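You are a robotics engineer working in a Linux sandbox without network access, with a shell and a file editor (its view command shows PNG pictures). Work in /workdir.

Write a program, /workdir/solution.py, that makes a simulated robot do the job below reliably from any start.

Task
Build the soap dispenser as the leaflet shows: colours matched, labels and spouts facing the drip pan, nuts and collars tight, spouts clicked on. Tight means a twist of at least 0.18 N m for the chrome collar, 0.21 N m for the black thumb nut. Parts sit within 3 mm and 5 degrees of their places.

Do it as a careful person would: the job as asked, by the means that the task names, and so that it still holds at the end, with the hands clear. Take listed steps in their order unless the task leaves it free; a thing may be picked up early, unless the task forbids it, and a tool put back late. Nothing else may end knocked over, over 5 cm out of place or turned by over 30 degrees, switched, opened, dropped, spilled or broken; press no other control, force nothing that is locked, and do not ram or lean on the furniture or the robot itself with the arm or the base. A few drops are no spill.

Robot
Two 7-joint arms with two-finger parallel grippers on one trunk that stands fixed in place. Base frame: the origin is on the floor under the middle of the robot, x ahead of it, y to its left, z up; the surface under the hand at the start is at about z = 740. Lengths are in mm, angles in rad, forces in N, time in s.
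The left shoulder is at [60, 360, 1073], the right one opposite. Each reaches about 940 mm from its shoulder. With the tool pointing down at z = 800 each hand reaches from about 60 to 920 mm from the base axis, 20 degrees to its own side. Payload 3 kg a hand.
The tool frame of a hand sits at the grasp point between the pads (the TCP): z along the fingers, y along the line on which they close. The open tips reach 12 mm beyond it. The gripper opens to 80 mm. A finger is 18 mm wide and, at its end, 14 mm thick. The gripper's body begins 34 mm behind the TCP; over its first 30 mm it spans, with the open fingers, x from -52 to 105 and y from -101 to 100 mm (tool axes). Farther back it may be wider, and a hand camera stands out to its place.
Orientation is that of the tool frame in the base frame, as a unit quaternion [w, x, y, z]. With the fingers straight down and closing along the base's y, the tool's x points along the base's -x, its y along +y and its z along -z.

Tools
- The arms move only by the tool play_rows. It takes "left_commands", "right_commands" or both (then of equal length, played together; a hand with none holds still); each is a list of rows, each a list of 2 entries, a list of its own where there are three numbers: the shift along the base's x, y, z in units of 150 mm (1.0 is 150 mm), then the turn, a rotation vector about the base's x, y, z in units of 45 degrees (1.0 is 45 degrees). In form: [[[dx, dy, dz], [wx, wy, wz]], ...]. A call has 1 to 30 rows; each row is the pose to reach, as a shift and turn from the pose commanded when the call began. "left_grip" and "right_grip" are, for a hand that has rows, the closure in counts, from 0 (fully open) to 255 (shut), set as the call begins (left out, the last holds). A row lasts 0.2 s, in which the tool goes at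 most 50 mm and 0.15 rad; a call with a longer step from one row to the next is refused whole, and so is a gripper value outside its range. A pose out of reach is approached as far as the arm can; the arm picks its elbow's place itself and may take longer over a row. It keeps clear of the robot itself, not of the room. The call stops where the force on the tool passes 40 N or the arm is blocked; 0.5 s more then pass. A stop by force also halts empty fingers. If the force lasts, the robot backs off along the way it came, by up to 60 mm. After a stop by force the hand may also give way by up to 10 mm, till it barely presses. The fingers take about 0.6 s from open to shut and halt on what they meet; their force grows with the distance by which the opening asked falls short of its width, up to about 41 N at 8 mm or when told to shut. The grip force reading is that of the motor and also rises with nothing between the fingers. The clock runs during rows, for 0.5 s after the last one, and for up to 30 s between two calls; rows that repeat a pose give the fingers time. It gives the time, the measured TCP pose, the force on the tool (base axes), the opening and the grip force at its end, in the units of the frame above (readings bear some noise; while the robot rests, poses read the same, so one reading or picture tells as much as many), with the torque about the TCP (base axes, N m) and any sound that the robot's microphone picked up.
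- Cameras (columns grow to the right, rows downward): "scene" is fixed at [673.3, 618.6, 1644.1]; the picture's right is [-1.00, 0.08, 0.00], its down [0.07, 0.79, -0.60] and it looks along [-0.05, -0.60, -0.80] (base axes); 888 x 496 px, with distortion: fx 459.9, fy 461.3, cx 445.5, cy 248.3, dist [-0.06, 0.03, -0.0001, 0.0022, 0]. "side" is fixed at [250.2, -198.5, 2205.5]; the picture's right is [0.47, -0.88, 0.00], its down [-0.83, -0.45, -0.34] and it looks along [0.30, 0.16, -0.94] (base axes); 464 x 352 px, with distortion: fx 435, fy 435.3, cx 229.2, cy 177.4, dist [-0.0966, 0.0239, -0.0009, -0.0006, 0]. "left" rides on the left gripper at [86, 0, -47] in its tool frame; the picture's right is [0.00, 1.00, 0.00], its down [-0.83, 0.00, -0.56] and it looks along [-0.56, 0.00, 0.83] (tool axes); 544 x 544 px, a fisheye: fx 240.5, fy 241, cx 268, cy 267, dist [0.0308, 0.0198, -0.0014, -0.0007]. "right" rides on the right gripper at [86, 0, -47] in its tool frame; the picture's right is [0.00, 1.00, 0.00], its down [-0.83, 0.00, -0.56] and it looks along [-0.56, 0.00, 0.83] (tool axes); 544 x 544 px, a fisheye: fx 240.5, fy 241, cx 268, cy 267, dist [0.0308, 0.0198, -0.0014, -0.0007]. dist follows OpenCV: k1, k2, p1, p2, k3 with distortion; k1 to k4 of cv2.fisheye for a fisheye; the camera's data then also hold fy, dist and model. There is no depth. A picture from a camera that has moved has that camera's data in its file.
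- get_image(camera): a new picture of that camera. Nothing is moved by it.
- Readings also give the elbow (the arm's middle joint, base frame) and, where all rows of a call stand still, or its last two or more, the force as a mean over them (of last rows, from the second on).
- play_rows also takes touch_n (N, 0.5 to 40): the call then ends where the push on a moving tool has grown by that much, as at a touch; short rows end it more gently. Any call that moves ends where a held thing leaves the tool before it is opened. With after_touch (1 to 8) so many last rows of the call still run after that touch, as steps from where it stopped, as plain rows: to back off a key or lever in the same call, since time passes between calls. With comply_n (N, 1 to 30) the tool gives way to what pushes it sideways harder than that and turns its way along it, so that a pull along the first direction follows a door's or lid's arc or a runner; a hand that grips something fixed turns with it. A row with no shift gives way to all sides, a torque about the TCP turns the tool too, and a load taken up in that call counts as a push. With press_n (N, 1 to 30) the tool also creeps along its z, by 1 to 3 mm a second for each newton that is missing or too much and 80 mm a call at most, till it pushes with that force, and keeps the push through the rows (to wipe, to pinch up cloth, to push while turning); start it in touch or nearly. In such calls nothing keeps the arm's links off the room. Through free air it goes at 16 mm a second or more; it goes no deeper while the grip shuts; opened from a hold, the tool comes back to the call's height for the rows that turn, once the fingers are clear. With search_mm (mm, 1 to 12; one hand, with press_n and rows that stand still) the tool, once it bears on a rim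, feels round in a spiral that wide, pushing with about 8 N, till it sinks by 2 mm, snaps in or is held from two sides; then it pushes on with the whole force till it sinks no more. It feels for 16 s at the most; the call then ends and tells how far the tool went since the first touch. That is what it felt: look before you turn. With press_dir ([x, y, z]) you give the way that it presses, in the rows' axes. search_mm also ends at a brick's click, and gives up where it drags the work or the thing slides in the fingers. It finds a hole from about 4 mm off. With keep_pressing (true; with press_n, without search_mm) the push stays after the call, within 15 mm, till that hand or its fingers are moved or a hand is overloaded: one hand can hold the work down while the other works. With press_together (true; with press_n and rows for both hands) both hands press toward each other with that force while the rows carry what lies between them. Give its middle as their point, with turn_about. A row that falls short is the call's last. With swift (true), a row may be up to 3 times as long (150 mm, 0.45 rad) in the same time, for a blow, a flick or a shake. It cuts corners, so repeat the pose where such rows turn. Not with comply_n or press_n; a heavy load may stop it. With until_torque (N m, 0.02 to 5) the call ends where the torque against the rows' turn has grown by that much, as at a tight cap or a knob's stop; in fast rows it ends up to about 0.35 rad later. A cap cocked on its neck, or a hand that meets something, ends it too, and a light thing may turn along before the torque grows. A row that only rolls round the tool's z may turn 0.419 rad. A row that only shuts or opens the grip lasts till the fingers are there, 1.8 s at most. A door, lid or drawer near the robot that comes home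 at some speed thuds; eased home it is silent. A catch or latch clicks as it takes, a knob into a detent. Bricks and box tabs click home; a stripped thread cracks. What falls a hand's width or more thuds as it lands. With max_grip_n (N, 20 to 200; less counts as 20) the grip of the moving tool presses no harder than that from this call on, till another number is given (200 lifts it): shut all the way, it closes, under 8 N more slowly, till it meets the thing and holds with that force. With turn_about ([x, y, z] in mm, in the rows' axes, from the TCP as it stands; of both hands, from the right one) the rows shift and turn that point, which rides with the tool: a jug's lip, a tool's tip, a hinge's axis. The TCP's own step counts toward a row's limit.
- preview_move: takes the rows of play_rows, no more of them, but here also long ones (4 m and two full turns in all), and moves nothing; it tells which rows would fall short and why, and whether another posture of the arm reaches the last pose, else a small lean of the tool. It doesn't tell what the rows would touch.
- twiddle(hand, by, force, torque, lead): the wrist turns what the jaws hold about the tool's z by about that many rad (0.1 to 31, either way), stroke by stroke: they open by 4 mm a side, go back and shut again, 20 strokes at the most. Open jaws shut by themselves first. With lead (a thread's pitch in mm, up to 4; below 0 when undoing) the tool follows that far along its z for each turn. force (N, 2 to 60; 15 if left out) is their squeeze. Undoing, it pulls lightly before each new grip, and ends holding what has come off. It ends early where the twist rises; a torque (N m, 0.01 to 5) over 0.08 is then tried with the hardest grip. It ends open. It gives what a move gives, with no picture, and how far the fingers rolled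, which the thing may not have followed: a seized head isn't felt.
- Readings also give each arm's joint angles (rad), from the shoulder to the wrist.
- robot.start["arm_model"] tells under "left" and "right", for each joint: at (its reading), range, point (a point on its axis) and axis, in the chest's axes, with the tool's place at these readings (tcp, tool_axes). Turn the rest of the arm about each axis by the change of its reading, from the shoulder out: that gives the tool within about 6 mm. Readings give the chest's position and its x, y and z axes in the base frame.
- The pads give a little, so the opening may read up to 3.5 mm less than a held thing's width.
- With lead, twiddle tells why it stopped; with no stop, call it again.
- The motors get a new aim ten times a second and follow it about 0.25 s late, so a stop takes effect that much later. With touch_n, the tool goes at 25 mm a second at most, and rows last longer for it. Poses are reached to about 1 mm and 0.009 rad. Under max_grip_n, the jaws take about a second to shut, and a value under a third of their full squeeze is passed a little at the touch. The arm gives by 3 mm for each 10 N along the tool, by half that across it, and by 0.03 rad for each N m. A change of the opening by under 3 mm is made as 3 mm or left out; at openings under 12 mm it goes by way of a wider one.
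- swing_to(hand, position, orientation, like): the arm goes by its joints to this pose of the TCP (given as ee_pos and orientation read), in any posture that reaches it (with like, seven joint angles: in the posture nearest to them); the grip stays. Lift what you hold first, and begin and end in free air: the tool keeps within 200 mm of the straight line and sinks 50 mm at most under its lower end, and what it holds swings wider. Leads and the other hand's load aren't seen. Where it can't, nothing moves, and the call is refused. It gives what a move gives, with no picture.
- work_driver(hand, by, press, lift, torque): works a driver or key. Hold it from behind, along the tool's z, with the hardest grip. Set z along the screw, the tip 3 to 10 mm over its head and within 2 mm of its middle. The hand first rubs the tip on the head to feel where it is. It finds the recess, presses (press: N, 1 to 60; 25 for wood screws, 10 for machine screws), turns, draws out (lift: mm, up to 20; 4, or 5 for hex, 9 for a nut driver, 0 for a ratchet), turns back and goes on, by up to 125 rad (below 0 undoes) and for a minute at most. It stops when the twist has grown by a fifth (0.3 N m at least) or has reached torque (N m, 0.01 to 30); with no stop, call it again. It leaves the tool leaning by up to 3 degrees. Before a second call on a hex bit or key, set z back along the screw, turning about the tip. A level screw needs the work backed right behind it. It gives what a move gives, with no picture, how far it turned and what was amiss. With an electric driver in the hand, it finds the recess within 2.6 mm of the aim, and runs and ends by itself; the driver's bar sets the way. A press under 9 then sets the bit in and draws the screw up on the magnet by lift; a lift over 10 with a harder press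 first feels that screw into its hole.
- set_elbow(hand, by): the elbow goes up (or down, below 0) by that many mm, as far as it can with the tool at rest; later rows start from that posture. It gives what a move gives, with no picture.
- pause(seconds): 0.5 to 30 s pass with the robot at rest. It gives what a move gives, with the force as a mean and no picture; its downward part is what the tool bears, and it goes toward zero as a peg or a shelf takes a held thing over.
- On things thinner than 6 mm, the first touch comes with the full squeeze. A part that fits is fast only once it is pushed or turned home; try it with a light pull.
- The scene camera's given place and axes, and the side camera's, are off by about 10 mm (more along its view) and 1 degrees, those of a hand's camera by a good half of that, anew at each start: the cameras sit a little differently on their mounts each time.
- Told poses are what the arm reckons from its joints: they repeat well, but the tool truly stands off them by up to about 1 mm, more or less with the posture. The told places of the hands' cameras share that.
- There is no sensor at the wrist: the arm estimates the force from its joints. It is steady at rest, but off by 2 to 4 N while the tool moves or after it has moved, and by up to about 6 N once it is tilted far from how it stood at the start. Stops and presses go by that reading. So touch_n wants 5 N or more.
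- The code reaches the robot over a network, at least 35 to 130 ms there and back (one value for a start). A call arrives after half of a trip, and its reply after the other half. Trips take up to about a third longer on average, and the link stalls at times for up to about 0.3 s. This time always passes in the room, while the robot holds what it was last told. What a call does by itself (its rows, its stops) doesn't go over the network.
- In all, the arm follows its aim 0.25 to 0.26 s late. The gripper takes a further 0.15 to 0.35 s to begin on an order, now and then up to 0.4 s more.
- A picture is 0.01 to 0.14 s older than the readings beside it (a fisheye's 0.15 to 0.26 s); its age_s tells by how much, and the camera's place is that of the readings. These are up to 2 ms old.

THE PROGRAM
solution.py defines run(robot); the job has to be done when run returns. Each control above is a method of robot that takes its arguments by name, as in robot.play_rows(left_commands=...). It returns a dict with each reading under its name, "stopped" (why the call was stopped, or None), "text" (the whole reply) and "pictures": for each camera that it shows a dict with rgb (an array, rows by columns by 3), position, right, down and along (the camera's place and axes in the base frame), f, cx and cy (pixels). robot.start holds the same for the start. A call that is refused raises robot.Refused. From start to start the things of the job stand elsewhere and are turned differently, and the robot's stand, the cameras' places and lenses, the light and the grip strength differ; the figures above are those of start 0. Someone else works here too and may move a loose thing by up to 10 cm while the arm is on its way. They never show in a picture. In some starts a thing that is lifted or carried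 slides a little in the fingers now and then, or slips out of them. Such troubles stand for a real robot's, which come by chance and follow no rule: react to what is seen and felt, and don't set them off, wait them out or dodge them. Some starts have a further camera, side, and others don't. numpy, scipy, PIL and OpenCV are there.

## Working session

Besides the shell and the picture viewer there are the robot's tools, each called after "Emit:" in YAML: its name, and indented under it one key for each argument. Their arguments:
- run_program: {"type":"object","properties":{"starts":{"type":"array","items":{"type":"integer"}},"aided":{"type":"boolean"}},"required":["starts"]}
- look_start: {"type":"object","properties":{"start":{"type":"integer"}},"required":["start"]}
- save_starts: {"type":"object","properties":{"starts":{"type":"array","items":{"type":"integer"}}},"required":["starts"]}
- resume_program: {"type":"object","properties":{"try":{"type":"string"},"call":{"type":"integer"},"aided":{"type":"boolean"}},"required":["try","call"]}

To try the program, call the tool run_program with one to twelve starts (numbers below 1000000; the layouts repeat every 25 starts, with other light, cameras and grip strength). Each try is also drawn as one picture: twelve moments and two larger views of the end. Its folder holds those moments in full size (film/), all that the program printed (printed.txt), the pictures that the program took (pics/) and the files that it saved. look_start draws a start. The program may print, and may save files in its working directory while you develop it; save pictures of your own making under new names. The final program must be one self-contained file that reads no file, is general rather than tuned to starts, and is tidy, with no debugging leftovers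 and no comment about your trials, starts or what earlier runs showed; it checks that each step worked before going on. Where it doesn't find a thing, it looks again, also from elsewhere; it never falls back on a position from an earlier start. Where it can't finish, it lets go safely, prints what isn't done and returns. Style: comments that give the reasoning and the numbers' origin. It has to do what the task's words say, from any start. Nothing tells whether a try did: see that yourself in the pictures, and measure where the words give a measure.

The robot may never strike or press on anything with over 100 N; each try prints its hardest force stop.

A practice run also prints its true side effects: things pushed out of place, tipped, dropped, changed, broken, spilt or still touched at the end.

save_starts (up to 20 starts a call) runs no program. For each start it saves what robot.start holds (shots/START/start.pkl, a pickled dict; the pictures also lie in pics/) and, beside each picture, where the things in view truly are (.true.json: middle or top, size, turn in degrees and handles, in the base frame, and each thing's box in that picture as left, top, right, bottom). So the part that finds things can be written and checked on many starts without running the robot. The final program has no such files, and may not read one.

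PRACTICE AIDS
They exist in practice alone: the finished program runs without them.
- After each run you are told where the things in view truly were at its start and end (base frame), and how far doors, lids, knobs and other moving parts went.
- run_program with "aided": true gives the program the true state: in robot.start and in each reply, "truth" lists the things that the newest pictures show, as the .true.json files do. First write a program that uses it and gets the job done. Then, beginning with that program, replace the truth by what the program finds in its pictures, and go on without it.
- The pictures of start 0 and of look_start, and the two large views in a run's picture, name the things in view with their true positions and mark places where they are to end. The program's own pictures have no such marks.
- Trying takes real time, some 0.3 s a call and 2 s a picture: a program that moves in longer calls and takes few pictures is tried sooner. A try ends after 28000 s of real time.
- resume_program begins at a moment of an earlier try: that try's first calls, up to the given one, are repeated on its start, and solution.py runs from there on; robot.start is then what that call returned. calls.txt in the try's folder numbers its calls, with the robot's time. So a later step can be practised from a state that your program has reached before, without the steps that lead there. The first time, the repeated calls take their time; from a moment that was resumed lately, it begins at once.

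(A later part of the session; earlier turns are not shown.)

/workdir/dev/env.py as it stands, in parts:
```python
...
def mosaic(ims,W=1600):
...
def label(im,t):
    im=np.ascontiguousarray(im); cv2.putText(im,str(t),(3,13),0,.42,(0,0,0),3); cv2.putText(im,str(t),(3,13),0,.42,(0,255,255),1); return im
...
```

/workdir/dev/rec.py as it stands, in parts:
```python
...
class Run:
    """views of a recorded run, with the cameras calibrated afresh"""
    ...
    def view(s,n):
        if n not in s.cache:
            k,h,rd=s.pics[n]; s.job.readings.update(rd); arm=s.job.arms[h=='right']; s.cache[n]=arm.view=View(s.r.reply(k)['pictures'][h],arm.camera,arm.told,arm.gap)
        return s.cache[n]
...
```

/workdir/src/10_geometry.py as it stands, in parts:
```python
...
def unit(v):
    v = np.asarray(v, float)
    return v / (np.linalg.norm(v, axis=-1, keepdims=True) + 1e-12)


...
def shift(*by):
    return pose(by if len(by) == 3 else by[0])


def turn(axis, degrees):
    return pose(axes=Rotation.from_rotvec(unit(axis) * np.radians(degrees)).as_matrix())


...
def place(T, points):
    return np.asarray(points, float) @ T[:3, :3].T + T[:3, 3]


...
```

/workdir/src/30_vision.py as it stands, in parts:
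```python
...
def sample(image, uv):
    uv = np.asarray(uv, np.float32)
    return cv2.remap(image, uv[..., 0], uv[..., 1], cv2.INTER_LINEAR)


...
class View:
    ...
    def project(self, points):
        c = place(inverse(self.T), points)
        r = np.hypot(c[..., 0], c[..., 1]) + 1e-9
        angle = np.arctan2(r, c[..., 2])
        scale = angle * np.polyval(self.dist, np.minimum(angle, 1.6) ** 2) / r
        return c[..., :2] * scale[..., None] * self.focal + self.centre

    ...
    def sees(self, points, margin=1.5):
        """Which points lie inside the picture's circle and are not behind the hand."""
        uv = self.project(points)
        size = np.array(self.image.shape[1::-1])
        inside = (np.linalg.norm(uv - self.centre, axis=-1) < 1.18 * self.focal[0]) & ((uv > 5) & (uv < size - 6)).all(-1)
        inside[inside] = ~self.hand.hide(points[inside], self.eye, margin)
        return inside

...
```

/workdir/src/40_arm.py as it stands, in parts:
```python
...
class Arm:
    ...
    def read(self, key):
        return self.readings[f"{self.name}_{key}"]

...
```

```bash
cd /workdir; for s in 0 7 5 3; do echo == $s; grep -h "TRIAL\|END\|ELBOW\|SWING" runs/018_start$s/log.txt | sed -e 's/{[^|]*|/|/' | cut -c1-330; done
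```

```text
== 0
52|116 TRIAL gtile 0 0 end 1.3,0.3,-0.1 F -2.3,1.5,2.1 10.4s truth 0.8,-0.2,0.0 | stopped in row 3 (left hand): it sank and bears again, or is held from two sides; the commanded pose is now the measured one | ["left joints allow a turn about the tool's z of: [4.712, -1.92]", 'the left tool went since the first touch: [1.4, 0.7, 
57|124 TRIAL gtile 0 1.5 end -0.2,0.3,-0.2 F -1.1,2.9,0.7 6.4s truth -0.2,-0.2,0.0 | stopped in row 3 (left hand): it sank and bears again, or is held from two sides; the commanded pose is now the measured one | ["left joints allow a turn about the tool's z of: [4.712, -1.92]", 'the left tool went since the first touch: [-1.0, -
62|132 TRIAL gtile 0 -2.5 end 1.3,0.4,-0.3 F -1.4,1.5,0.8 7.2s truth 0.8,-0.2,0.0 | stopped in row 3 (left hand): it sank and bears again, or is held from two sides; the commanded pose is now the measured one | ["left joints allow a turn about the tool's z of: [4.712, -1.92]", 'the left tool went since the first touch: [0.3, 3.3
65|135 END truth 0.8,-0.2,0.0 {'size': [44.0, 4.0, 28.0], 'yaw': -90.0, 'tilt': 0, 'foot_top_z': [760.0, 788.0]}
77|154 TRIAL otile 1.5 0 end -0.6,-0.8,-0.6 F 0.3,3.4,0.6 6.4s truth -0.2,-1.2,0.0 | stopped in row 3 (left hand): it sank and bears again, or is held from two sides; the commanded pose is now the measured one | ["left joints allow a turn about the tool's z of: [4.712, -1.745]", 'the left tool went since the first touch: [-2.9, 
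82|163 TRIAL otile -2.5 0 end 1.0,-0.5,-0.7 F -2.3,3.9,3.0 7.2s truth 0.8,-0.2,0.0 | stopped in row 3 (left hand): it sank and bears again, or is held from two sides; the commanded pose is now the measured one | ["left joints allow a turn about the tool's z of: [4.712, -1.745]", 'the left tool went since the first touch: [1.6, -
87|174 TRIAL otile 0 0 end 0.9,0.1,-0.9 F -0.4,2.7,1.0 9.6s truth 0.8,-0.2,0.0 | stopped in row 3 (left hand): it sank and bears again, or is held from two sides; the commanded pose is now the measured one | ["left joints allow a turn about the tool's z of: [4.712, -1.745]", 'the left tool went since the first touch: [0.6, -0.4,
90|177 END truth 0.8,-0.2,0.0 {'size': [44.0, 4.0, 28.0], 'yaw': -90.0, 'tilt': 0, 'foot_top_z': [760.0, 788.0]}
103|202 TRIAL ptile -1.5 -1.5 end -0.6,0.7,-0.0 F -1.7,0.9,2.0 7.1s truth -0.2,-0.2,0.1 | stopped in row 3 (right hand): it sank and bears again, or is held from two sides; the commanded pose is now the measured one | ["right joints allow a turn about the tool's z of: [2.269, -4.712]", 'the right tool went since the first touch:
108|209 TRIAL ptile 1.5 1.5 end 0.5,-0.3,0.2 F -1.7,1.2,3.7 6.1s truth 0.8,-1.2,0.1 | stopped in row 3 (right hand): it sank and bears again, or is held from two sides; the commanded pose is now the measured one | ["right joints allow a turn about the tool's z of: [2.269, -4.712]", 'the right tool went since the first touch: [-1
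113|217 TRIAL ptile 1 -1 end -0.5,1.0,-0.1 F -1.7,0.8,2.0 6.6s truth -0.2,-0.2,0.1 | stopped in row 3 (right hand): it sank and bears again, or is held from two sides; the commanded pose is now the measured one | ["right joints allow a turn about the tool's z of: [2.269, -4.712]", 'the right tool went since the first touch: [-1.
116|220 END truth -0.2,-0.2,0.1 {'size': [44.0, 4.0, 28.0], 'yaw': -90.0, 'tilt': 0, 'foot_top_z': [760.0, 788.0]}
== 7
52|116 TRIAL gtile 0 0 end -2.2,0.1,-1.2 F -1.0,2.3,0.7 14.0s truth -1.1,-0.5,0.0 | stopped in row 3 (left hand): it sank and bears again, or is held from two sides; the commanded pose is now the measured one | ["left joints allow a turn about the tool's z of: [4.712, -2.094]", 'the left tool went since the first touch: [-2.2, -
57|123 TRIAL gtile 0 1.5 end -2.1,1.2,-1.4 F 0.8,0.3,1.9 6.3s truth -1.1,0.5,0.0 | stopped in row 3 (left hand): it sank and bears again, or is held from two sides; the commanded pose is now the measured one | ["left joints allow a turn about the tool's z of: [4.712, -2.094]", 'the left tool went since the first touch: [-2.9, -0
62|135 TRIAL gtile 0 -2.5 end 0.2,1.4,-1.1 F 0.4,0.5,1.7 10.3s truth -0.1,0.5,1.0 | stopped in row 3 (left hand): it sank and bears again, or is held from two sides; the commanded pose is now the measured one | ["left joints allow a turn about the tool's z of: [4.712, -2.094]", 'the left tool went since the first touch: [0.3, 3.
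65|137 END truth -0.1,0.5,0.0 {'size': [44.0, 4.0, 28.0], 'yaw': -90.0, 'tilt': 0, 'foot_top_z': [760.0, 788.0]}
77|156 TRIAL otile 1.5 0 end -2.0,0.1,-0.5 F 0.5,2.5,2.6 6.2s truth -0.2,-0.5,0.0 | stopped in row 3 (left hand): it sank and bears again, or is held from two sides; the commanded pose is now the measured one | ["left joints allow a turn about the tool's z of: [4.712, -1.92]", 'the left tool went since the first touch: [-3.6, 0.
82|164 TRIAL otile -2.5 0 end -2.6,1.0,-0.6 F -1.3,1.7,2.4 6.8s truth -0.2,0.5,0.0 | stopped in row 3 (left hand): it sank and bears again, or is held from two sides; the commanded pose is now the measured one | ["left joints allow a turn about the tool's z of: [4.712, -1.92]", 'the left tool went since the first touch: [-0.4, 1
87|172 TRIAL otile 0 0 end -0.4,1.0,-0.9 F -0.8,1.5,3.3 7.1s truth -0.2,0.5,0.0 | stopped in row 3 (left hand): it sank and bears again, or is held from two sides; the commanded pose is now the measured one | ["left joints allow a turn about the tool's z of: [4.712, -1.92]", 'the left tool went since the first touch: [-1.0, 2.1,
90|175 END truth -0.2,0.5,0.0 {'size': [44.0, 4.0, 28.0], 'yaw': -90.0, 'tilt': 0, 'foot_top_z': [760.0, 788.0]}
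102|198 TRIAL ptile -1.5 -1.5 end -2.4,1.5,-1.4 F -0.9,0.6,2.7 9.7s truth -1.3,1.5,0.0 | stopped in row 3 (left hand): it sank and bears again, or is held from two sides; the commanded pose is now the measured one | ["left joints allow a turn about the tool's z of: [4.712, -1.571]", 'the left tool went since the first touch: [-1
107|206 TRIAL ptile 1.5 1.5 end -2.3,1.2,-1.4 F 0.0,1.2,2.1 6.4s truth -1.3,1.5,0.0 | stopped in row 3 (left hand): it sank and bears again, or is held from two sides; the commanded pose is now the measured one | ["left joints allow a turn about the tool's z of: [4.712, -1.571]", 'the left tool went since the first touch: [-3.6,
112|217 TRIAL ptile 1 -1 end 0.2,1.5,0.1 F -2.1,-0.3,2.3 10.0s truth 0.7,1.5,2.0 | stopped in row 3 (left hand): it sank and bears again, or is held from two sides; the commanded pose is now the measured one | ["left joints allow a turn about the tool's z of: [4.712, -1.571]", 'the left tool went since the first touch: [-1.6, 3.
115|219 END truth 0.7,1.5,0.0 {'size': [44.0, 4.0, 28.0], 'yaw': -90.0, 'tilt': 0, 'foot_top_z': [760.0, 788.0]}
== 5
52|112 TRIAL gtile 0 0 end -1.7,-0.4,0.4 F 2.7,1.0,0.7 8.1s truth -0.2,-0.3,0.0 | stopped in row 3 (left hand): it sank and bears again, or is held from two sides; the commanded pose is now the measured one | ["left joints allow a turn about the tool's z of: [2.793, -3.316]", 'the left tool went since the first touch: [-2.5, 0.3
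57|132 TRIAL gtile 0 1.5 end 0.7,0.7,5.9 F -0.1,-4.1,8.0 18.9s truth 0.8,2.7,4.0 | None | ["left joints allow a turn about the tool's z of: [2.793, -3.316]", 'the left tool went since the first touch: [-0.4, -1.0, -4.4]']
62|144 TRIAL gtile 0 -2.5 end -1.7,-0.4,6.3 F 2.2,-0.4,2.4 10.9s truth -0.2,1.7,4.0 | stopped in row 3 (left hand): it sank and bears again, or is held from two sides; the commanded pose is now the measured one | ["left joints allow a turn about the tool's z of: [2.793, -3.316]", 'the left tool went since the first touch: [-2.8,
65|147 END truth 0.8,1.7,4.0 {'size': [44.0, 4.0, 28.0], 'yaw': -91.0, 'tilt': 12, 'foot_top_z': [760.0, 796.0]}
78|171 TRIAL otile 1.5 0 end -0.4,1.3,-0.4 F -0.7,-2.9,2.4 6.6s truth -0.2,0.7,0.0 | stopped in row 3 (right hand): it sank and bears again, or is held from two sides; the commanded pose is now the measured one | ["right joints allow a turn about the tool's z of: [2.094, -4.887]", 'the right tool went since the first touch: [-1.
83|180 TRIAL otile -2.5 0 end -2.0,1.4,-0.7 F -0.4,-1.3,1.2 7.7s truth -0.2,0.7,1.0 | stopped in row 3 (right hand): it sank and bears again, or is held from two sides; the commanded pose is now the measured one | ["right joints allow a turn about the tool's z of: [2.094, -4.887]", 'the right tool went since the first touch: [-0
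88|192 TRIAL otile 0 0 end -2.9,1.2,-1.3 F -0.4,-1.4,2.5 10.5s truth -1.2,0.7,0.0 | stopped in row 3 (right hand): it sank and bears again, or is held from two sides; the commanded pose is now the measured one | ["right joints allow a turn about the tool's z of: [2.094, -4.887]", 'the right tool went since the first touch: [-3.6
91|195 END truth 0.8,0.7,0.0 {'size': [44.0, 4.0, 28.0], 'yaw': -90.0, 'tilt': 0, 'foot_top_z': [760.0, 788.0]}
104|225 TRIAL ptile -1.5 -1.5 end -2.2,-0.3,2.8 F 0.9,-0.2,-0.3 12.6s truth -1.2,-3.3,4.0 | stopped in row 3 (left hand): it sank and bears again, or is held from two sides; the commanded pose is now the measured one | ["left joints allow a turn about the tool's z of: [2.618, -3.491]", 'the left tool went since the first touch: 
109|231 TRIAL ptile 1.5 1.5 end 0.3,2.7,2.5 F -1.8,-0.4,1.7 5.5s truth 0.8,0.7,4.0 | stopped in row 3 (left hand): it sank and bears again, or is held from two sides; the commanded pose is now the measured one | ["left joints allow a turn about the tool's z of: [2.443, -3.316]", 'the left tool went since the first touch: [-2.1, 
114|244 TRIAL ptile 1 -1 end 1.3,3.9,2.2 F -3.4,-0.7,1.8 11.3s truth 0.8,1.7,4.0 | stopped in row 3 (left hand): it sank and bears again, or is held from two sides; the commanded pose is now the measured one | ["left joints allow a turn about the tool's z of: [2.443, -3.316]", 'the left tool went since the first touch: [0.2, 4.7
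117|247 END truth 0.8,0.7,4.0 {'size': [44.0, 4.0, 28.0], 'yaw': -90.0, 'tilt': 11, 'foot_top_z': [760.0, 796.0]}
== 3
40|86 ELBOW [-0.574, -0.361, 0.398, 2.567, 0.18, 0.916, -0.311] [-0.574, -0.361, 0.398, 2.567, 0.18, 0.916, -0.311] 30.999999999999993 (np.float64(0.0), np.float64(0.0)) .2, 0.7]
41|88 SWING [-0.574, -0.361, 0.398, 2.567, 0.18, 0.916, -0.311] [-0.113, -0.335, -0.054, 2.569, -0.019, 0.904, -0.157] 1.5 (np.float64(0.22360679774995246), np.float64(0.11459083328629326)) .2, 0.7]
42|89 ELBOW [-0.251, 0.595, 0.508, 1.522, -0.307, 1.105, -2.817] [-0.068, 0.553, 0.272, 1.527, -0.157, 1.084, -2.901] 1.2000000000000028 (np.float64(0.33166247903565205), np.float64(0.0)) t_finger_force: 0.0
44|95 SWING [-0.223, -0.332, 0.054, 2.567, 0.023, 0.902, -0.185] [-0.223, -0.332, 0.052, 2.569, 0.023, 0.902, -0.185] 0.7999999999999972 (np.float64(0.1414213562372969), np.float64(0.11459123435123521)) .4, 1.0]
56|116 TRIAL pan 0 0 end 0.7,1.2,-0.0 F -0.5,-1.3,2.9 8.9s truth 1.0,1.0,0.0 | stopped in row 3 (right hand): it sank and bears again, or is held from two sides; the commanded pose is now the measured one | ["right joints allow a turn about the tool's z of: [3.491, -2.967]", 'the right tool went since the first touch: [0.6, 0.7,
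61|130 TRIAL pan 0 3 end -0.1,-0.6,-0.3 F -0.2,1.4,1.4 12.5s truth -0.0,-1.0,0.0 | stopped in row 3 (right hand): it sank and bears again, or is held from two sides; the commanded pose is now the measured one | ["right joints allow a turn about the tool's z of: [3.491, -2.967]", 'the right tool went since the first touch: [-1.4,
66|145 TRIAL pan 3 0 end -0.1,1.3,-0.4 F 0.0,-2.8,1.5 13.7s truth -0.0,1.0,0.0 | stopped in row 3 (right hand): it sank and bears again, or is held from two sides; the commanded pose is now the measured one | ["right joints allow a turn about the tool's z of: [3.491, -2.967]", 'the right tool went since the first touch: [-4.1, 0
71|156 TRIAL pan -2.5 -2.5 end -0.0,1.0,-0.4 F -0.2,-1.4,1.4 9.8s truth -0.0,1.0,0.0 | stopped in row 3 (right hand): it sank and bears again, or is held from two sides; the commanded pose is now the measured one | ["right joints allow a turn about the tool's z of: [3.665, -2.967]", 'the right tool went since the first touch: [2
76|176 TRIAL pan 0 0 end -0.8,0.9,-0.5 F 3.6,3.7,6.1 19.5s truth -0.0,1.0,0.0 | None | ["right joints allow a turn about the tool's z of: [3.665, -2.967]", 'the right tool went since the first touch: [-0.8, 0.7, 0.0]']
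79|180 END truth -0.0,1.0,0.0 {'size': [190.0, 47.0, 14.0], 'yaw': -90.0, 'tilt': 0, 'foot_top_z': [760.0, 774.0]}
91|214 TRIAL grid 0 0 end 3.0,-2.5,0.0 F -4.9,12.8,7.3 19.6s truth 2.7,-2.8,0.3 | None | ["right joints allow a turn about the tool's z of: [3.491, -2.967]", 'the right tool went since the first touch: [2.7, -2.3, -0.1]']
96|235 TRIAL grid 0 3 end -0.6,-3.0,1.7 F 1.8,0.6,4.7 19.9s truth -0.3,-2.8,1.3 | None | ["right joints allow a turn about the tool's z of: [3.491, -2.967]", 'the right tool went since the first touch: [-1.0, -6.5, -3.7]']
101|245 TRIAL grid 3 0 end -0.9,-1.4,-0.4 F 0.8,-0.1,2.2 8.8s truth -0.3,-1.8,0.3 | stopped in row 3 (right hand): it sank and bears again, or is held from two sides; the commanded pose is now the measured one | ["right joints allow a turn about the tool's z of: [3.491, -2.967]", 'the right tool went since the first touch: [-4.3
106|265 TRIAL grid -2.5 -2.5 end -6.2,-1.4,9.0 F -2.6,-1.0,8.2 18.9s truth -6.3,-0.8,9.3 | None | ["right joints allow a turn about the tool's z of: [3.665, -2.967]", 'the right tool went since the first touch: [-4.3, 1.8, -0.8]']
111|286 TRIAL grid 0 0 end 2.8,-1.4,-0.8 F -7.6,0.3,8.9 19.6s truth 2.7,-1.8,0.3 | None | ["right joints allow a turn about the tool's z of: [3.491, -2.967]", 'the right tool went since the first touch: [1.9, -1.5, -0.3]']
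114|290 END truth 2.7,-1.8,0.3 {'size': [182.0, 39.0, 20.0], 'yaw': 90.0, 'tilt': 0, 'foot_top_z': [764.0, 784.0]}
```

```bash
cd /workdir && grep -n "SEARCH" runs/018_start2/log.txt | head -1 | cut -c150-700; grep -n "PLAN\|PRINT\|SEARCH\|fit [vca]" runs/018_start2/log.txt | grep -v confirm | cut -c1-150 | sed -n '18,52p'; echo;  grep -n "PLAN\|PRINT\|SEARCH\|fit [vcas]" runs/018_start13/log.txt | grep -v confirm | cut -c1-150 | sed -n '24,48p'
```

```text
4,-22.8,755.0 t0 e0.86 ; grid 665.6,-323.0,757.9 t0 e0.65 ; gspout 770.5,-358.6,759.5 t0 e0.60 ; ospout 749.3,-274.8,759.6 t0 e0.79 ; pspout 695.8,-505.6,751.5 t0 e0.66 ; nut 671.0,354.4,747.3 t0 e0.60 ; nut 593.3,193.7,755.3 t0 e0.60 ; collar 773.3,149.8,756.5 t0 e0.79 ; collar 692.3,169.1,756.5 t0 e0.77 ; collar 731.7,333.7,755.5 t29 e0.65 
137:127|234   fit verify pump e0.66 d -0.6,-0.7,-0.1 r 0.1,-0.0,0.0 tru -0.5,0.0,-0.4 pic 31
139:127|234 PLAN pump 858.1,-344.9,812.5 t0  right lean 7>7 w8/24 final cost 1.4
141:129|238   fit approach pump e0.51 d 0.8,-0.0,-0.0 r 0.0,0.0,0.0 tru -0.8,-0.1,-0.5 pic 32
147:135|248   fit check_hold pump e0.53 d -0.1,-0.1,0.3 r -1.0,1.8,0.0 tru -0.5,-0.1,-0.2 pic 33
148:135|248   fit check_host oflask e0.68 d -0.2,0.1,-0.0 r -0.0,-0.0,0.1 tru -0.2,-0.0,-0.4 pic 33
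154:141|258   fit verify pump e0.61 d 0.2,-0.4,-0.0 r 0.0,-0.0,0.0 tru -0.4,0.4,-0.4 pic 34
156:141|258 PLAN pump 858.1,-400.2,812.6 t0  right lean 7>7 w8/24 final cost 1.4
158:143|262   fit approach pump e0.57 d 0.6,0.8,-0.0 r 0.0,-0.0,0.0 tru -0.7,-0.5,-0.5 pic 35
164:149|271   fit check_hold pump e0.43 d -0.1,-0.2,0.1 r -0.9,2.8,0.0 tru -0.4,-0.3,0.5 pic 36
165:149|271   fit check_host pflask e0.69 d 0.0,0.1,-0.0 r -0.0,-0.0,0.4 tru 0.1,-0.2,-0.4 pic 36
171:155|282   fit verify pump e0.71 d 0.1,0.1,-0.0 r 0.0,-0.0,-0.0 tru 0.0,-0.3,-0.4 pic 37
177:163|305 SEARCH inspect 1s collar 731.7,333.7,756.6 t29 e0.67 tru -39.7,-164.7,0.4
178:163|305 PLAN collar 731.7,333.7,756.6 t29 aside left lean 23>7 w34/50 to 634.7,-157.6 cost 12.1
180:165|310   fit approach collar e0.55 d 0.1,0.1,-0.0 r -0.0,0.0,-1.5 tru -39.7,-164.8,0.4 pic 41
186:171|321   fit check_hold collar e0.51 d 0.0,-0.1,0.4 r -1.2,-1.2,-0.0 tru 57.4,327.3,-24.5 pic 42
191:175|327 PLAN collar 635.4,-157.4,756.5 t0  left lean 7>7 w34/50 final cost 2.9
193:177|330   fit approach collar e0.77 d -0.7,-0.1,0.0 r -0.0,-0.0,-0.0 tru 57.3,326.5,0.5 pic 43
199:183|340   fit check_hold collar e0.44 d -0.1,0.1,0.4 r -1.6,-2.8,0.0 tru -9.8,137.1,-171.7 pic 44
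200:183|340   fit check_host gflask e0.51 d 0.6,-1.1,0.0 r 0.0,0.0,0.4 tru -0.7,0.5,-0.4 pic 44
207:190|349   fit verify collar e0.55 d -0.1,0.6,0.0 r -0.0,-0.0,-0.0 tru -10.6,137.8,-115.9 pic 45
214:197|367 SEARCH inspect 1s collar None
215:197|367 PRINT collar: it is not where it was
233:206|393 SEARCH review 0s collar 783.2,12.4,874.3 t0 e0.64 tru -10.2,137.6,-117.3
271:238|447   fit verify collar e0.64 d 0.1,0.2,0.0 r -0.0,-0.0,0.0 tru -10.8,138.2,-110.5 pic 54
278:245|466 SEARCH inspect 1s collar None
279:245|466 PRINT collar: it is not where it was
298:257|502 SEARCH review 2s collar None
317:287|551 SEARCH search_table 3s collar None
337:319|608 SEARCH search_table 2s collar None
338:319|608 PRINT collar: it is nowhere to be seen
357:331|644 SEARCH review 2s collar 627.5,-73.7,763.4 t48 e0.55 tru 64.5,242.7,-6.4
362:337|659 SEARCH inspect 1s collar None
363:337|659 PRINT collar: it is not where it was
379:346|679 SEARCH review 1s collar None
400:380|737 SEARCH search_table 2s collar None

127:111|218   fit check_host gflask e0.68 d 0.1,-0.2,-0.0 r 0.0,-0.0,-0.2 tru 0.2,0.1,-0.5 pic 34
133:117|228   fit verify pump e0.73 d 0.3,-0.1,-0.0 r 0.0,-0.0,-0.0 tru -0.1,-0.8,-0.5 pic 35
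135:117|228 PLAN pump 858.4,-295.2,812.6 t0  right lean 7>7 w8/24 final cost 1.4
137:119|232   fit approach pump e0.57 d 0.5,0.2,-0.0 r -0.0,0.0,-0.0 tru -0.8,-0.0,-0.6 pic 36
143:125|241   fit check_hold pump e0.62 d -0.1,-0.6,0.9 r -1.2,1.3,0.0 tru 0.2,0.0,-1.0 pic 37
144:125|241   fit check_host oflask e0.71 d 0.4,0.1,0.0 r -0.0,-0.0,0.0 tru -0.3,0.6,-0.5 pic 37
150:131|251   fit verify pump e0.64 d 0.3,-0.2,-0.0 r 0.0,-0.0,0.0 tru -0.6,-0.1,-0.4 pic 38
152:131|251 PLAN pump 858.0,-350.8,812.5 t0  right lean 7>7 w8/24 final cost 1.4
154:133|255   fit approach pump e0.58 d 0.9,0.8,0.0 r 0.0,0.0,0.0 tru -0.8,0.1,-0.6 pic 39
160:139|264   fit check_hold pump e0.57 d 0.1,0.2,0.3 r -0.5,1.7,0.0 tru -1.0,-0.5,-0.3 pic 40
161:139|264   fit check_host pflask e0.68 d 0.3,-1.3,-0.0 r -0.0,-0.0,0.0 tru 0.0,0.7,-0.5 pic 40
167:145|274   fit verify pump e0.67 d -0.2,0.5,0.0 r 0.0,-0.0,-0.0 tru -0.8,0.2,-0.5 pic 41
168:145|274 PLAN collar 750.5,276.1,756.5 t0  left lean 0>0 w34/50 final cost 1.6
171:148|280   fit approach collar e0.85 d 1.0,-0.6,0.0 r 0.0,-0.0,-0.0 tru -1.5,0.5,0.5 pic 42
177:154|290   fit check_hold collar e0.53 d -0.1,-0.0,1.0 r -0.1,-0.4,0.0 tru -1.8,0.2,-0.1 pic 43
178:154|290   fit check_host gflask e0.49 d 1.3,0.2,0.0 r 0.0,0.0,-0.1 tru -1.1,-0.2,-0.5 pic 43
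184:160|298   fit verify collar e0.63 d 0.1,-0.2,0.0 r 0.0,-0.0,-0.0 tru -1.2,0.2,1.0 pic 44
190:167|314   fit search collar e0.58 d -1.2,-0.1,1.2 r -0.1,0.9,0.0 tru 0.1,0.0,-0.1 pic 47
191:167|314 SEARCH inspect 1s collar None
192:167|314 PRINT collar: it is not where it was
209:179|348   fit search collar e0.54 d -1.1,-0.1,1.4 r -1.0,1.7,-0.0 tru -0.0,0.1,-0.4 pic 52
210:179|348 SEARCH review 2s collar None
227:208|391   fit search collar e0.45 d -0.9,-0.1,1.2 r -2.9,0.3,-0.0 tru -0.2,0.0,-0.2 pic 66
228:208|391 SEARCH search_table 4s collar 698.6,-382.9,763.0 t50 e0.61 tru 84.4,444.9,111.0
233:216|416 SEARCH inspect 1s collar None
```

```bash
cd /workdir && grep -n "PLAN\|PRINT\|SEARCH" runs/018_start10/log.txt | cut -c1-150 | sed -n '2,16p'; grep -B9 -m1 "slipped" runs/018_start10/log.txt | cut -c1-170;  grep -n "PLAN\|PRINT\|SEARCH" runs/018_start4/log.txt | cut -c1-150 | sed -n '2,12p';  grep -B7 -m1 "slipped" runs/018_start4/log.txt | cut -c1-170
```

```text
40:39|59 PLAN bar 871.6,-8.9,762.5 t0 aside None
41:39|59 PLAN bar 871.6,-8.9,762.5 t0 aside None
42:39|59 PLAN bar 871.6,-8.9,762.5 t0 aside None
43:39|59 PLAN bar 871.6,-8.9,762.5 t0 aside None
44:39|59 PLAN bar 871.6,-8.9,762.5 t0 aside right lean 28>28 w46/58 to 635.1,-75.3 cost 23.3
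45:39|59 PLAN pan 623.1,-11.6,755.0 t0 aside left lean 0>0 w2/16 to 635.1,-91.3 cost 6.7
46:39|59 PLAN pan 623.1,-11.6,755.0 t0 aside left lean 0>0 w2/16 to 635.1,-91.3 cost 6.7
60:52|112 PLAN bar 871.6,-8.9,762.5 t0 aside None
61:52|112 PLAN bar 871.6,-8.9,762.5 t0 aside None
62:52|112 PLAN bar 871.6,-8.9,762.5 t0 aside None
63:52|112 PLAN bar 871.6,-8.9,762.5 t0 aside None
64:52|112 PLAN bar 871.6,-8.9,762.5 t0 aside right lean 28>28 w46/58 to 635.1,-75.3 cost 23.3
65:52|112 PLAN pan 634.7,-92.0,755.2 t0 aside left lean 0>0 w2/16 to 635.1,-91.3 cost 6.7
66:52|112 PLAN pan 634.7,-92.0,755.2 t0 aside left lean 0>0 w2/16 to 635.1,-91.3 cost 6.7
79:64|130 PLAN bar 871.6,-8.9,762.5 t0 aside None
88|165 PLAN bar 871.6,-8.9,762.5 t0 aside right lean 28>28 w46/58 to 635.1,-75.3 cost 23.3
88|165 PLAN pan 636.0,-91.9,755.1 t0 aside left lean 0>0 w2/16 to 635.1,-91.3 cost 6.7
88|165 PLAN pan 636.0,-91.9,755.1 t0 aside left lean 0>0 w2/16 to 635.1,-91.3 cost 6.7
89|169     l travel 11 614.2,-92.3,830.4 d 0.2,-0.4,0.0 a0.2 F 0.5,0.2,0.5 Mz0.01 j-0.658 q0.3,0.9,0.4,-0.4 g17.3/0  
90|169   fit approach pan e0.94 d 0.1,0.6,0.0 r 0.0,0.0,-0.5 tru -1.0,1.3,-0.1 pic 26
91|170     l line 1 614.4,-90.8,821.9 d 0.3,0.3,-0.5 a0.6 F 0.0,-0.2,-0.5 Mz0.05 j-0.660 q0.3,0.9,0.4,-0.4 g17.3/0  
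92|173     l lower 12 613.2,-91.4,765.5 d -0.9,-0.3,0.1 a0.2 F 0.9,-1.0,1.4 Mz0.08 j-0.653 q0.4,1.0,0.4,-0.5 g17.3/0  
93|175     l grip 1 613.3,-91.3,765.6 d 0.1,0.1,0.1 a0.2 F 1.0,-0.8,1.4 Mz0.11 j-0.653 q0.4,1.0,0.4,-0.5 g2.2/30  
94|176     l line 1 613.8,-91.0,780.1 d 0.5,0.3,-0.5 a0.2 F 0.3,0.7,-0.3 Mz-0.01 j-0.656 q0.4,1.0,0.4,-0.5 g5.4/0  
94|176 PRINT pan: it slipped out of the fingers
40:39|60 PLAN bar 871.3,-60.2,762.6 t0 aside None
41:39|60 PLAN bar 871.3,-60.2,762.6 t0 aside None
42:39|60 PLAN bar 871.3,-60.2,762.6 t0 aside None
43:39|60 PLAN bar 871.3,-60.2,762.6 t0 aside None
44:39|60 PLAN bar 871.3,-60.2,762.6 t0 aside right lean 21>21 w46/58 to 635.1,-46.2 cost 19.2
45:39|60 PLAN pan 622.8,-61.1,755.0 t0 aside left lean 0>0 w2/16 to 635.0,-94.2 cost 6.7
46:39|60 PLAN pan 622.8,-61.1,755.0 t0 aside left lean 0>0 w2/16 to 635.0,-94.2 cost 6.7
60:52|113 PLAN bar 871.3,-60.2,762.6 t0 aside None
61:52|113 PLAN bar 871.3,-60.2,762.6 t0 aside None
62:52|113 PLAN bar 871.3,-60.2,762.6 t0 aside None
63:52|113 PLAN bar 871.3,-60.2,762.6 t0 aside None
397|632     l lower 12 613.6,-94.9,765.0 d 0.7,-0.4,-0.4 a0.5 F 0.0,0.6,1.5 Mz0.09 j-0.707 q0.5,1.0,0.3,-0.3 g17.4/0  
398|634     l grip 1 613.5,-94.9,765.2 d -0.1,-0.0,0.2 a0.0 F 0.1,0.4,1.8 Mz0.07 j-0.707 q0.5,1.0,0.3,-0.3 g2.5/20  
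399|634     l line 1 613.3,-94.7,780.7 d -0.2,0.2,0.5 a0.0 F -0.4,0.9,0.0 Mz-0.11 j-0.709 q0.4,0.9,0.3,-0.3 g2.5/20  
400|636     l travel 3 613.0,-94.6,789.2 d 0.0,-0.0,-0.8 a0.4 F -0.4,0.3,0.0 Mz-0.03 j-0.712 q0.4,0.9,0.3,-0.3 g2.5/20  
401|636   fit check_hold pan e0.91 d -0.1,-0.2,0.9 r -0.2,0.0,-0.0 tru -0.0,-0.5,-1.2 pic 81
402|637     l line 1 613.5,-94.9,788.2 d 0.5,-0.3,1.2 a0.2 F -0.5,0.5,0.5 Mz-0.01 j-0.709 q0.4,0.9,0.3,-0.3 g2.5/20  
403|638     l lower 7 612.9,-94.5,775.0 d -0.1,0.1,17.0 a0.2 F -0.5,-0.4,3.6 Mz0.03 j-0.707 q0.5,0.9,0.3,-0.3 g0.0/14 4 (left hand): the held thing left the tool; the com
403|638 PRINT pan: it slipped out of the fingers
```

```bash
cd /workdir && sed -n '200,207p;235,271p' runs/018_start2/log.txt | cut -c1-165; grep -h "fit verify\|fit approach" runs/01[78]_start*/log.txt | awk '{k=$3" "$4; sub(/^[gop]tile/,"tile",$4); sub(/^[gop]flask/,"flask",$4); sub(/^[gop]spout/,"spout",$4); a[$3" "$4]=a[$3" "$4]" "substr($5,4)} END{for(k in a) print k, a[k]}' | sort | cut -c1-260
```

```text
183|340   fit check_host gflask e0.51 d 0.6,-1.1,0.0 r 0.0,0.0,0.4 tru -0.7,0.5,-0.4 pic 44
184|341     l line 1 782.8,11.9,934.6 d 0.1,-0.2,0.1 a0.3 F -3.0,0.4,-1.1 Mz0.15 j-0.199 q0.6,1.0,-0.3,0.3 g33.1/36  
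185|343     l lower 8 782.7,11.7,895.0 d -0.0,-0.4,-0.0 a0.3 F -0.5,-0.4,0.2 Mz0.21 j-0.194 q0.6,1.0,-0.3,0.3 g33.1/36  
186|344     l lower 4 782.9,11.6,891.2 d 0.2,-0.5,15.2 a0.3 F -0.9,0.0,-0.9 Mz0.09 j-0.194 q0.6,1.0,-0.3,0.3 g33.1/36 3 (left hand): the force on the tool changed by
187|346     l lower 4 783.0,12.4,883.6 d 0.3,0.3,7.6 a0.4 F -1.4,-0.4,0.4 Mz0.05 j-0.195 q0.6,1.0,-0.3,0.3 g33.1/36 4 (left hand): the force on the tool changed by a
188|347     l grip 1 782.9,12.0,883.6 d -0.1,-0.4,0.0 a0.5 F -0.4,0.9,0.0 Mz0.08 j-0.197 q0.6,1.0,-0.3,0.3 g46.2/0  
189|349     l line 6 782.5,12.0,948.5 d -0.4,0.0,-0.1 a0.0 F -1.1,0.4,-1.7 Mz-0.15 j-0.183 q0.6,0.9,-0.3,0.3 g46.2/0  
190|349   fit verify collar e0.55 d -0.1,0.6,0.0 r -0.0,-0.0,-0.0 tru -10.6,137.8,-115.9 pic 45
207|395     l travel 3 782.1,12.8,927.3 d 0.1,0.5,0.4 a0.4 F -1.0,1.0,-1.1 Mz0.06 j1.246 q0.7,1.2,-0.6,0.6 g46.0/0  
209|398     l lower 11 783.5,10.7,876.2 d -0.2,-0.8,-0.7 a0.3 F -2.8,0.1,0.0 Mz-0.08 j1.250 q0.7,1.3,-0.6,0.6 g46.0/0  
210|399     l grip 1 783.4,10.8,876.7 d -0.1,0.1,0.5 a0.0 F -2.4,0.0,0.7 Mz0.04 j1.250 q0.7,1.3,-0.6,0.6 g33.6/36  
211|402     l roll 12 783.4,12.0,875.4 d -0.0,1.2,0.5 a0.1 F -0.4,2.1,0.1 Mz0.05 j-2.768 q0.5,1.2,-0.2,0.2 g33.6/36  
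212|404     l roll 4 783.4,11.1,874.6 d 0.0,-0.9,-0.7 a0.3 F -1.8,1.1,-2.1 Mz0.14 j-2.964 q0.5,1.2,-0.2,0.2 g33.6/36  
213|405     l grip 1 783.4,11.1,874.7 d 0.0,0.0,0.1 a0.4 F -2.5,-0.8,-1.8 Mz-0.03 j-2.967 q0.5,1.2,-0.2,0.2 g43.5/0  
213|405 TWIST 247 0.12
214|408     l roll 11 784.1,12.1,875.9 d 0.7,1.0,-0.7 a0.3 F -1.4,0.7,-0.3 Mz-0.10 j1.264 q0.7,1.3,-0.6,0.6 g43.5/0  
215|409     l tighten 1 783.2,10.9,878.0 d -0.5,-0.6,1.1 a0.4 F -0.9,0.0,0.3 Mz-0.08 j1.239 q0.7,1.2,-0.6,0.6 g43.5/0  
216|411     l grip 1 783.4,10.7,877.2 d 0.2,-0.2,-0.8 a0.0 F -0.5,0.4,0.0 Mz-0.02 j1.239 q0.7,1.2,-0.6,0.6 g33.4/36  
217|414     l roll 12 783.4,10.8,875.9 d -0.0,0.1,0.5 a0.5 F -1.9,3.0,-1.1 Mz0.02 j-2.782 q0.6,1.2,-0.3,0.3 g33.4/36  
218|415     l roll 4 783.0,11.1,875.6 d -0.4,0.3,-0.2 a0.3 F -1.2,1.2,-0.2 Mz-0.01 j-2.986 q0.6,1.2,-0.3,0.2 g33.4/36  
219|416     l grip 1 783.3,10.2,875.8 d 0.3,-0.9,0.2 a0.0 F -0.7,0.9,-0.5 Mz-0.01 j-2.985 q0.6,1.2,-0.3,0.2 g44.4/0  
219|416 TWIST 247 -0.03
220|419     l roll 11 782.7,10.0,877.6 d -0.6,-0.2,-0.1 a0.8 F -1.0,0.0,-0.7 Mz-0.02 j1.244 q0.7,1.3,-0.7,0.6 g44.4/0  
221|420     l tighten 1 783.6,12.0,876.9 d -0.1,0.5,0.0 a0.6 F -3.3,0.3,-2.4 Mz-0.09 j1.230 q0.7,1.3,-0.7,0.6 g44.4/0  
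222|422     l grip 1 784.0,11.7,877.2 d 0.4,-0.3,0.3 a0.0 F -2.4,0.9,-1.2 Mz-0.05 j1.234 q0.7,1.3,-0.7,0.6 g32.7/36  
223|425     l roll 12 784.2,11.8,875.5 d 0.2,0.1,0.1 a0.1 F -2.6,-1.0,-1.4 Mz0.34 j-2.765 q0.5,1.2,-0.2,0.2 g32.7/36  
224|426     l roll 4 784.0,11.8,875.4 d -0.2,-0.0,-0.0 a1.0 F -0.4,0.9,-1.0 Mz0.81 j-2.953 q0.5,1.2,-0.2,0.2 g32.7/36  
225|428     l grip 1 784.0,11.8,875.4 d 0.0,0.0,0.0 a1.0 F -0.4,-1.0,-1.5 Mz-0.04 j-2.971 q0.5,1.2,-0.2,0.2 g43.7/0  
225|428 TWIST 246 0.66
226|431     l roll 11 784.1,11.2,876.8 d 0.1,-0.6,-0.5 a0.2 F -1.7,0.1,-1.1 Mz0.03 j1.257 q0.7,1.3,-0.6,0.6 g43.7/0  
227|432     l grip 1 784.3,11.7,876.8 d 0.2,0.5,-0.0 a0.2 F -2.1,0.0,-0.3 Mz0.02 j1.253 q0.7,1.3,-0.6,0.6 g32.4/36  
228|434     l roll 4 784.1,12.1,876.7 d -0.2,0.4,-0.0 a9.2 F -0.8,-0.5,0.3 Mz0.04 j1.204 q0.7,1.3,-0.6,0.6 g32.4/36 3 (left hand): the torque grew by the amount aske
229|435     l grip 1 784.0,12.0,876.6 d -0.1,-0.1,-0.1 a0.0 F -1.0,-0.4,0.3 Mz0.04 j1.206 q0.7,1.3,-0.6,0.6 g43.5/0  
229|435 TWIST 3 -0.05
230|437     l grip 1 784.1,12.0,876.6 d 0.1,0.0,-0.0 a0.0 F -1.1,-0.5,0.4 Mz0.03 j1.204 q0.7,1.3,-0.6,0.6 g32.4/36  
231|438     l roll 12 784.5,13.3,877.7 d 0.4,1.3,2.9 a132.9 F -1.2,0.0,0.3 Mz-0.11 j1.122 q0.7,1.2,-0.6,0.6 g33.4/36 2 (left hand): the torque grew by the amount ask
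232|439     l roll 4 783.7,12.0,877.9 d -0.8,-1.3,0.3 a0.8 F -1.1,1.3,2.0 Mz0.18 j0.929 q0.7,1.2,-0.5,0.5 g33.1/35  
233|441     l grip 1 783.8,13.0,876.7 d 0.1,1.0,-1.2 a0.5 F 0.5,-0.1,-0.5 Mz-0.01 j0.918 q0.7,1.2,-0.5,0.5 g44.2/0  
233|441 TWIST 16 0.32
234|443     l grip 1 783.9,13.0,876.9 d 0.1,0.0,0.2 a0.1 F 0.7,-0.3,-0.4 Mz-0.02 j0.918 q0.7,1.2,-0.5,0.5 g33.4/36  
235|444     l roll 4 784.3,12.9,876.9 d 0.4,-0.1,0.1 a0.9 F -0.6,-1.4,-0.8 Mz0.44 j0.728 q0.6,1.2,-0.5,0.5 g32.4/33  
236|446     l grip 1 784.1,12.1,876.7 d -0.2,-0.8,-0.2 a1.1 F -0.9,-0.8,-1.5 Mz-0.06 j0.710 q0.6,1.2,-0.5,0.5 g43.5/0  
236|446 TWIST 11 0.58
237|447     l line 5 783.0,12.2,926.7 d -0.2,-0.3,0.0 a0.0 F -1.0,0.6,-0.7 Mz-0.01 j0.721 q0.6,1.2,-0.5,0.5 g43.5/0  
238|447   fit verify collar e0.64 d 0.1,0.2,0.0 r -0.0,-0.0,0.0 tru -10.8,138.2,-110.5 pic 54
approach bar  87 86 84 86 82 48 32 03 80 37 31 45 44 30 30 36 36 82 89 83
approach collar  85 55 77
approach flask  58 73 64 53 66 53 74 .00 62 61 76 67 52 64 72 72 69 57 61 69 71 73 72 75 55 75 70
approach grid  73 74 28 28 28 25 30 34 32 29 26 29 79 77 76 76 76 67
approach nut  47 69 74 66
approach pan  94 95 93 92 96 94 96 96 94 94 94 94 94 95 95 95 95 95 95 96 95 95 95 95 95 95 95 95 95 95 95 95 95 95 95 95 95 95 95 95 94 95 95 95 95 95 94 95 95 94 94 94 95 95 94 95 96 96 96 96 96 96 95 96 95 95 96 96 96 96 96 96 95 95 96 96 95 95 95 95 95 96 
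approach pump  66 57 58 53 51 57
approach tile  60 85 52 72 83 70 56 81 68 59 81 52 68 83 59 54 38 86 91 84
verify bar  78 78 70
verify collar  63 55 64
verify flask  67 67 70 77 59 69 55 57 58 70 68 60 73 60 76 69 66 66 71
verify grid  74 77 75 76 62 69 73
verify nut  56 02 65 .00 64 00 68 .02
verify pan  94 90 95 95 96 94 96 96
verify pump  73 64 67 66 61 71
verify tile  83 81 74 86 71 64 81 73 69 89 73 74 83 69 83 93 88 94
```

```bash
cd /workdir && cat > dev/r9.py <<'E'
import sys; exec(open('/workdir/dev/rec.py').read())
ims=[]
for name in ('018_start0','018_start7','018_start5'):
  R=Run(name); w=R.w
  for t,y in zip(w.tiles,(345,205,275)):
    T=w.mat.T@shift(-120,y,0)
    for face in (0,180):
      F=T@turn(Z,face); best=None
      for n in range(2,len(R.pics)):
        if n>19 and not (n==24 and t is w.tiles[1]): continue
        v=R.view(n); c=place(F,(-2,0,14)); s=v.eye-c; q=(-F[:3,0]@unit(s))/(s@s)
        if v.sees(c[None])[0] and (best is None or q>best[0]): best=(q,v,n)
      P=place(F,np.stack(np.broadcast_arrays(-2.,*np.meshgrid(np.arange(26,-26,-.2),np.arange(32,-4,-.2))),-1))
      ims.append(label((255*np.clip(sample(best[1].image,best[1].project(P))/200,0,1)**.7).astype(np.uint8)[...,::-1],f'{face} {best[2]}'))
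cv2.imwrite('v/a.png',mosaic(ims))
E
python3 dev/r9.py
```

```text
(no output)
```

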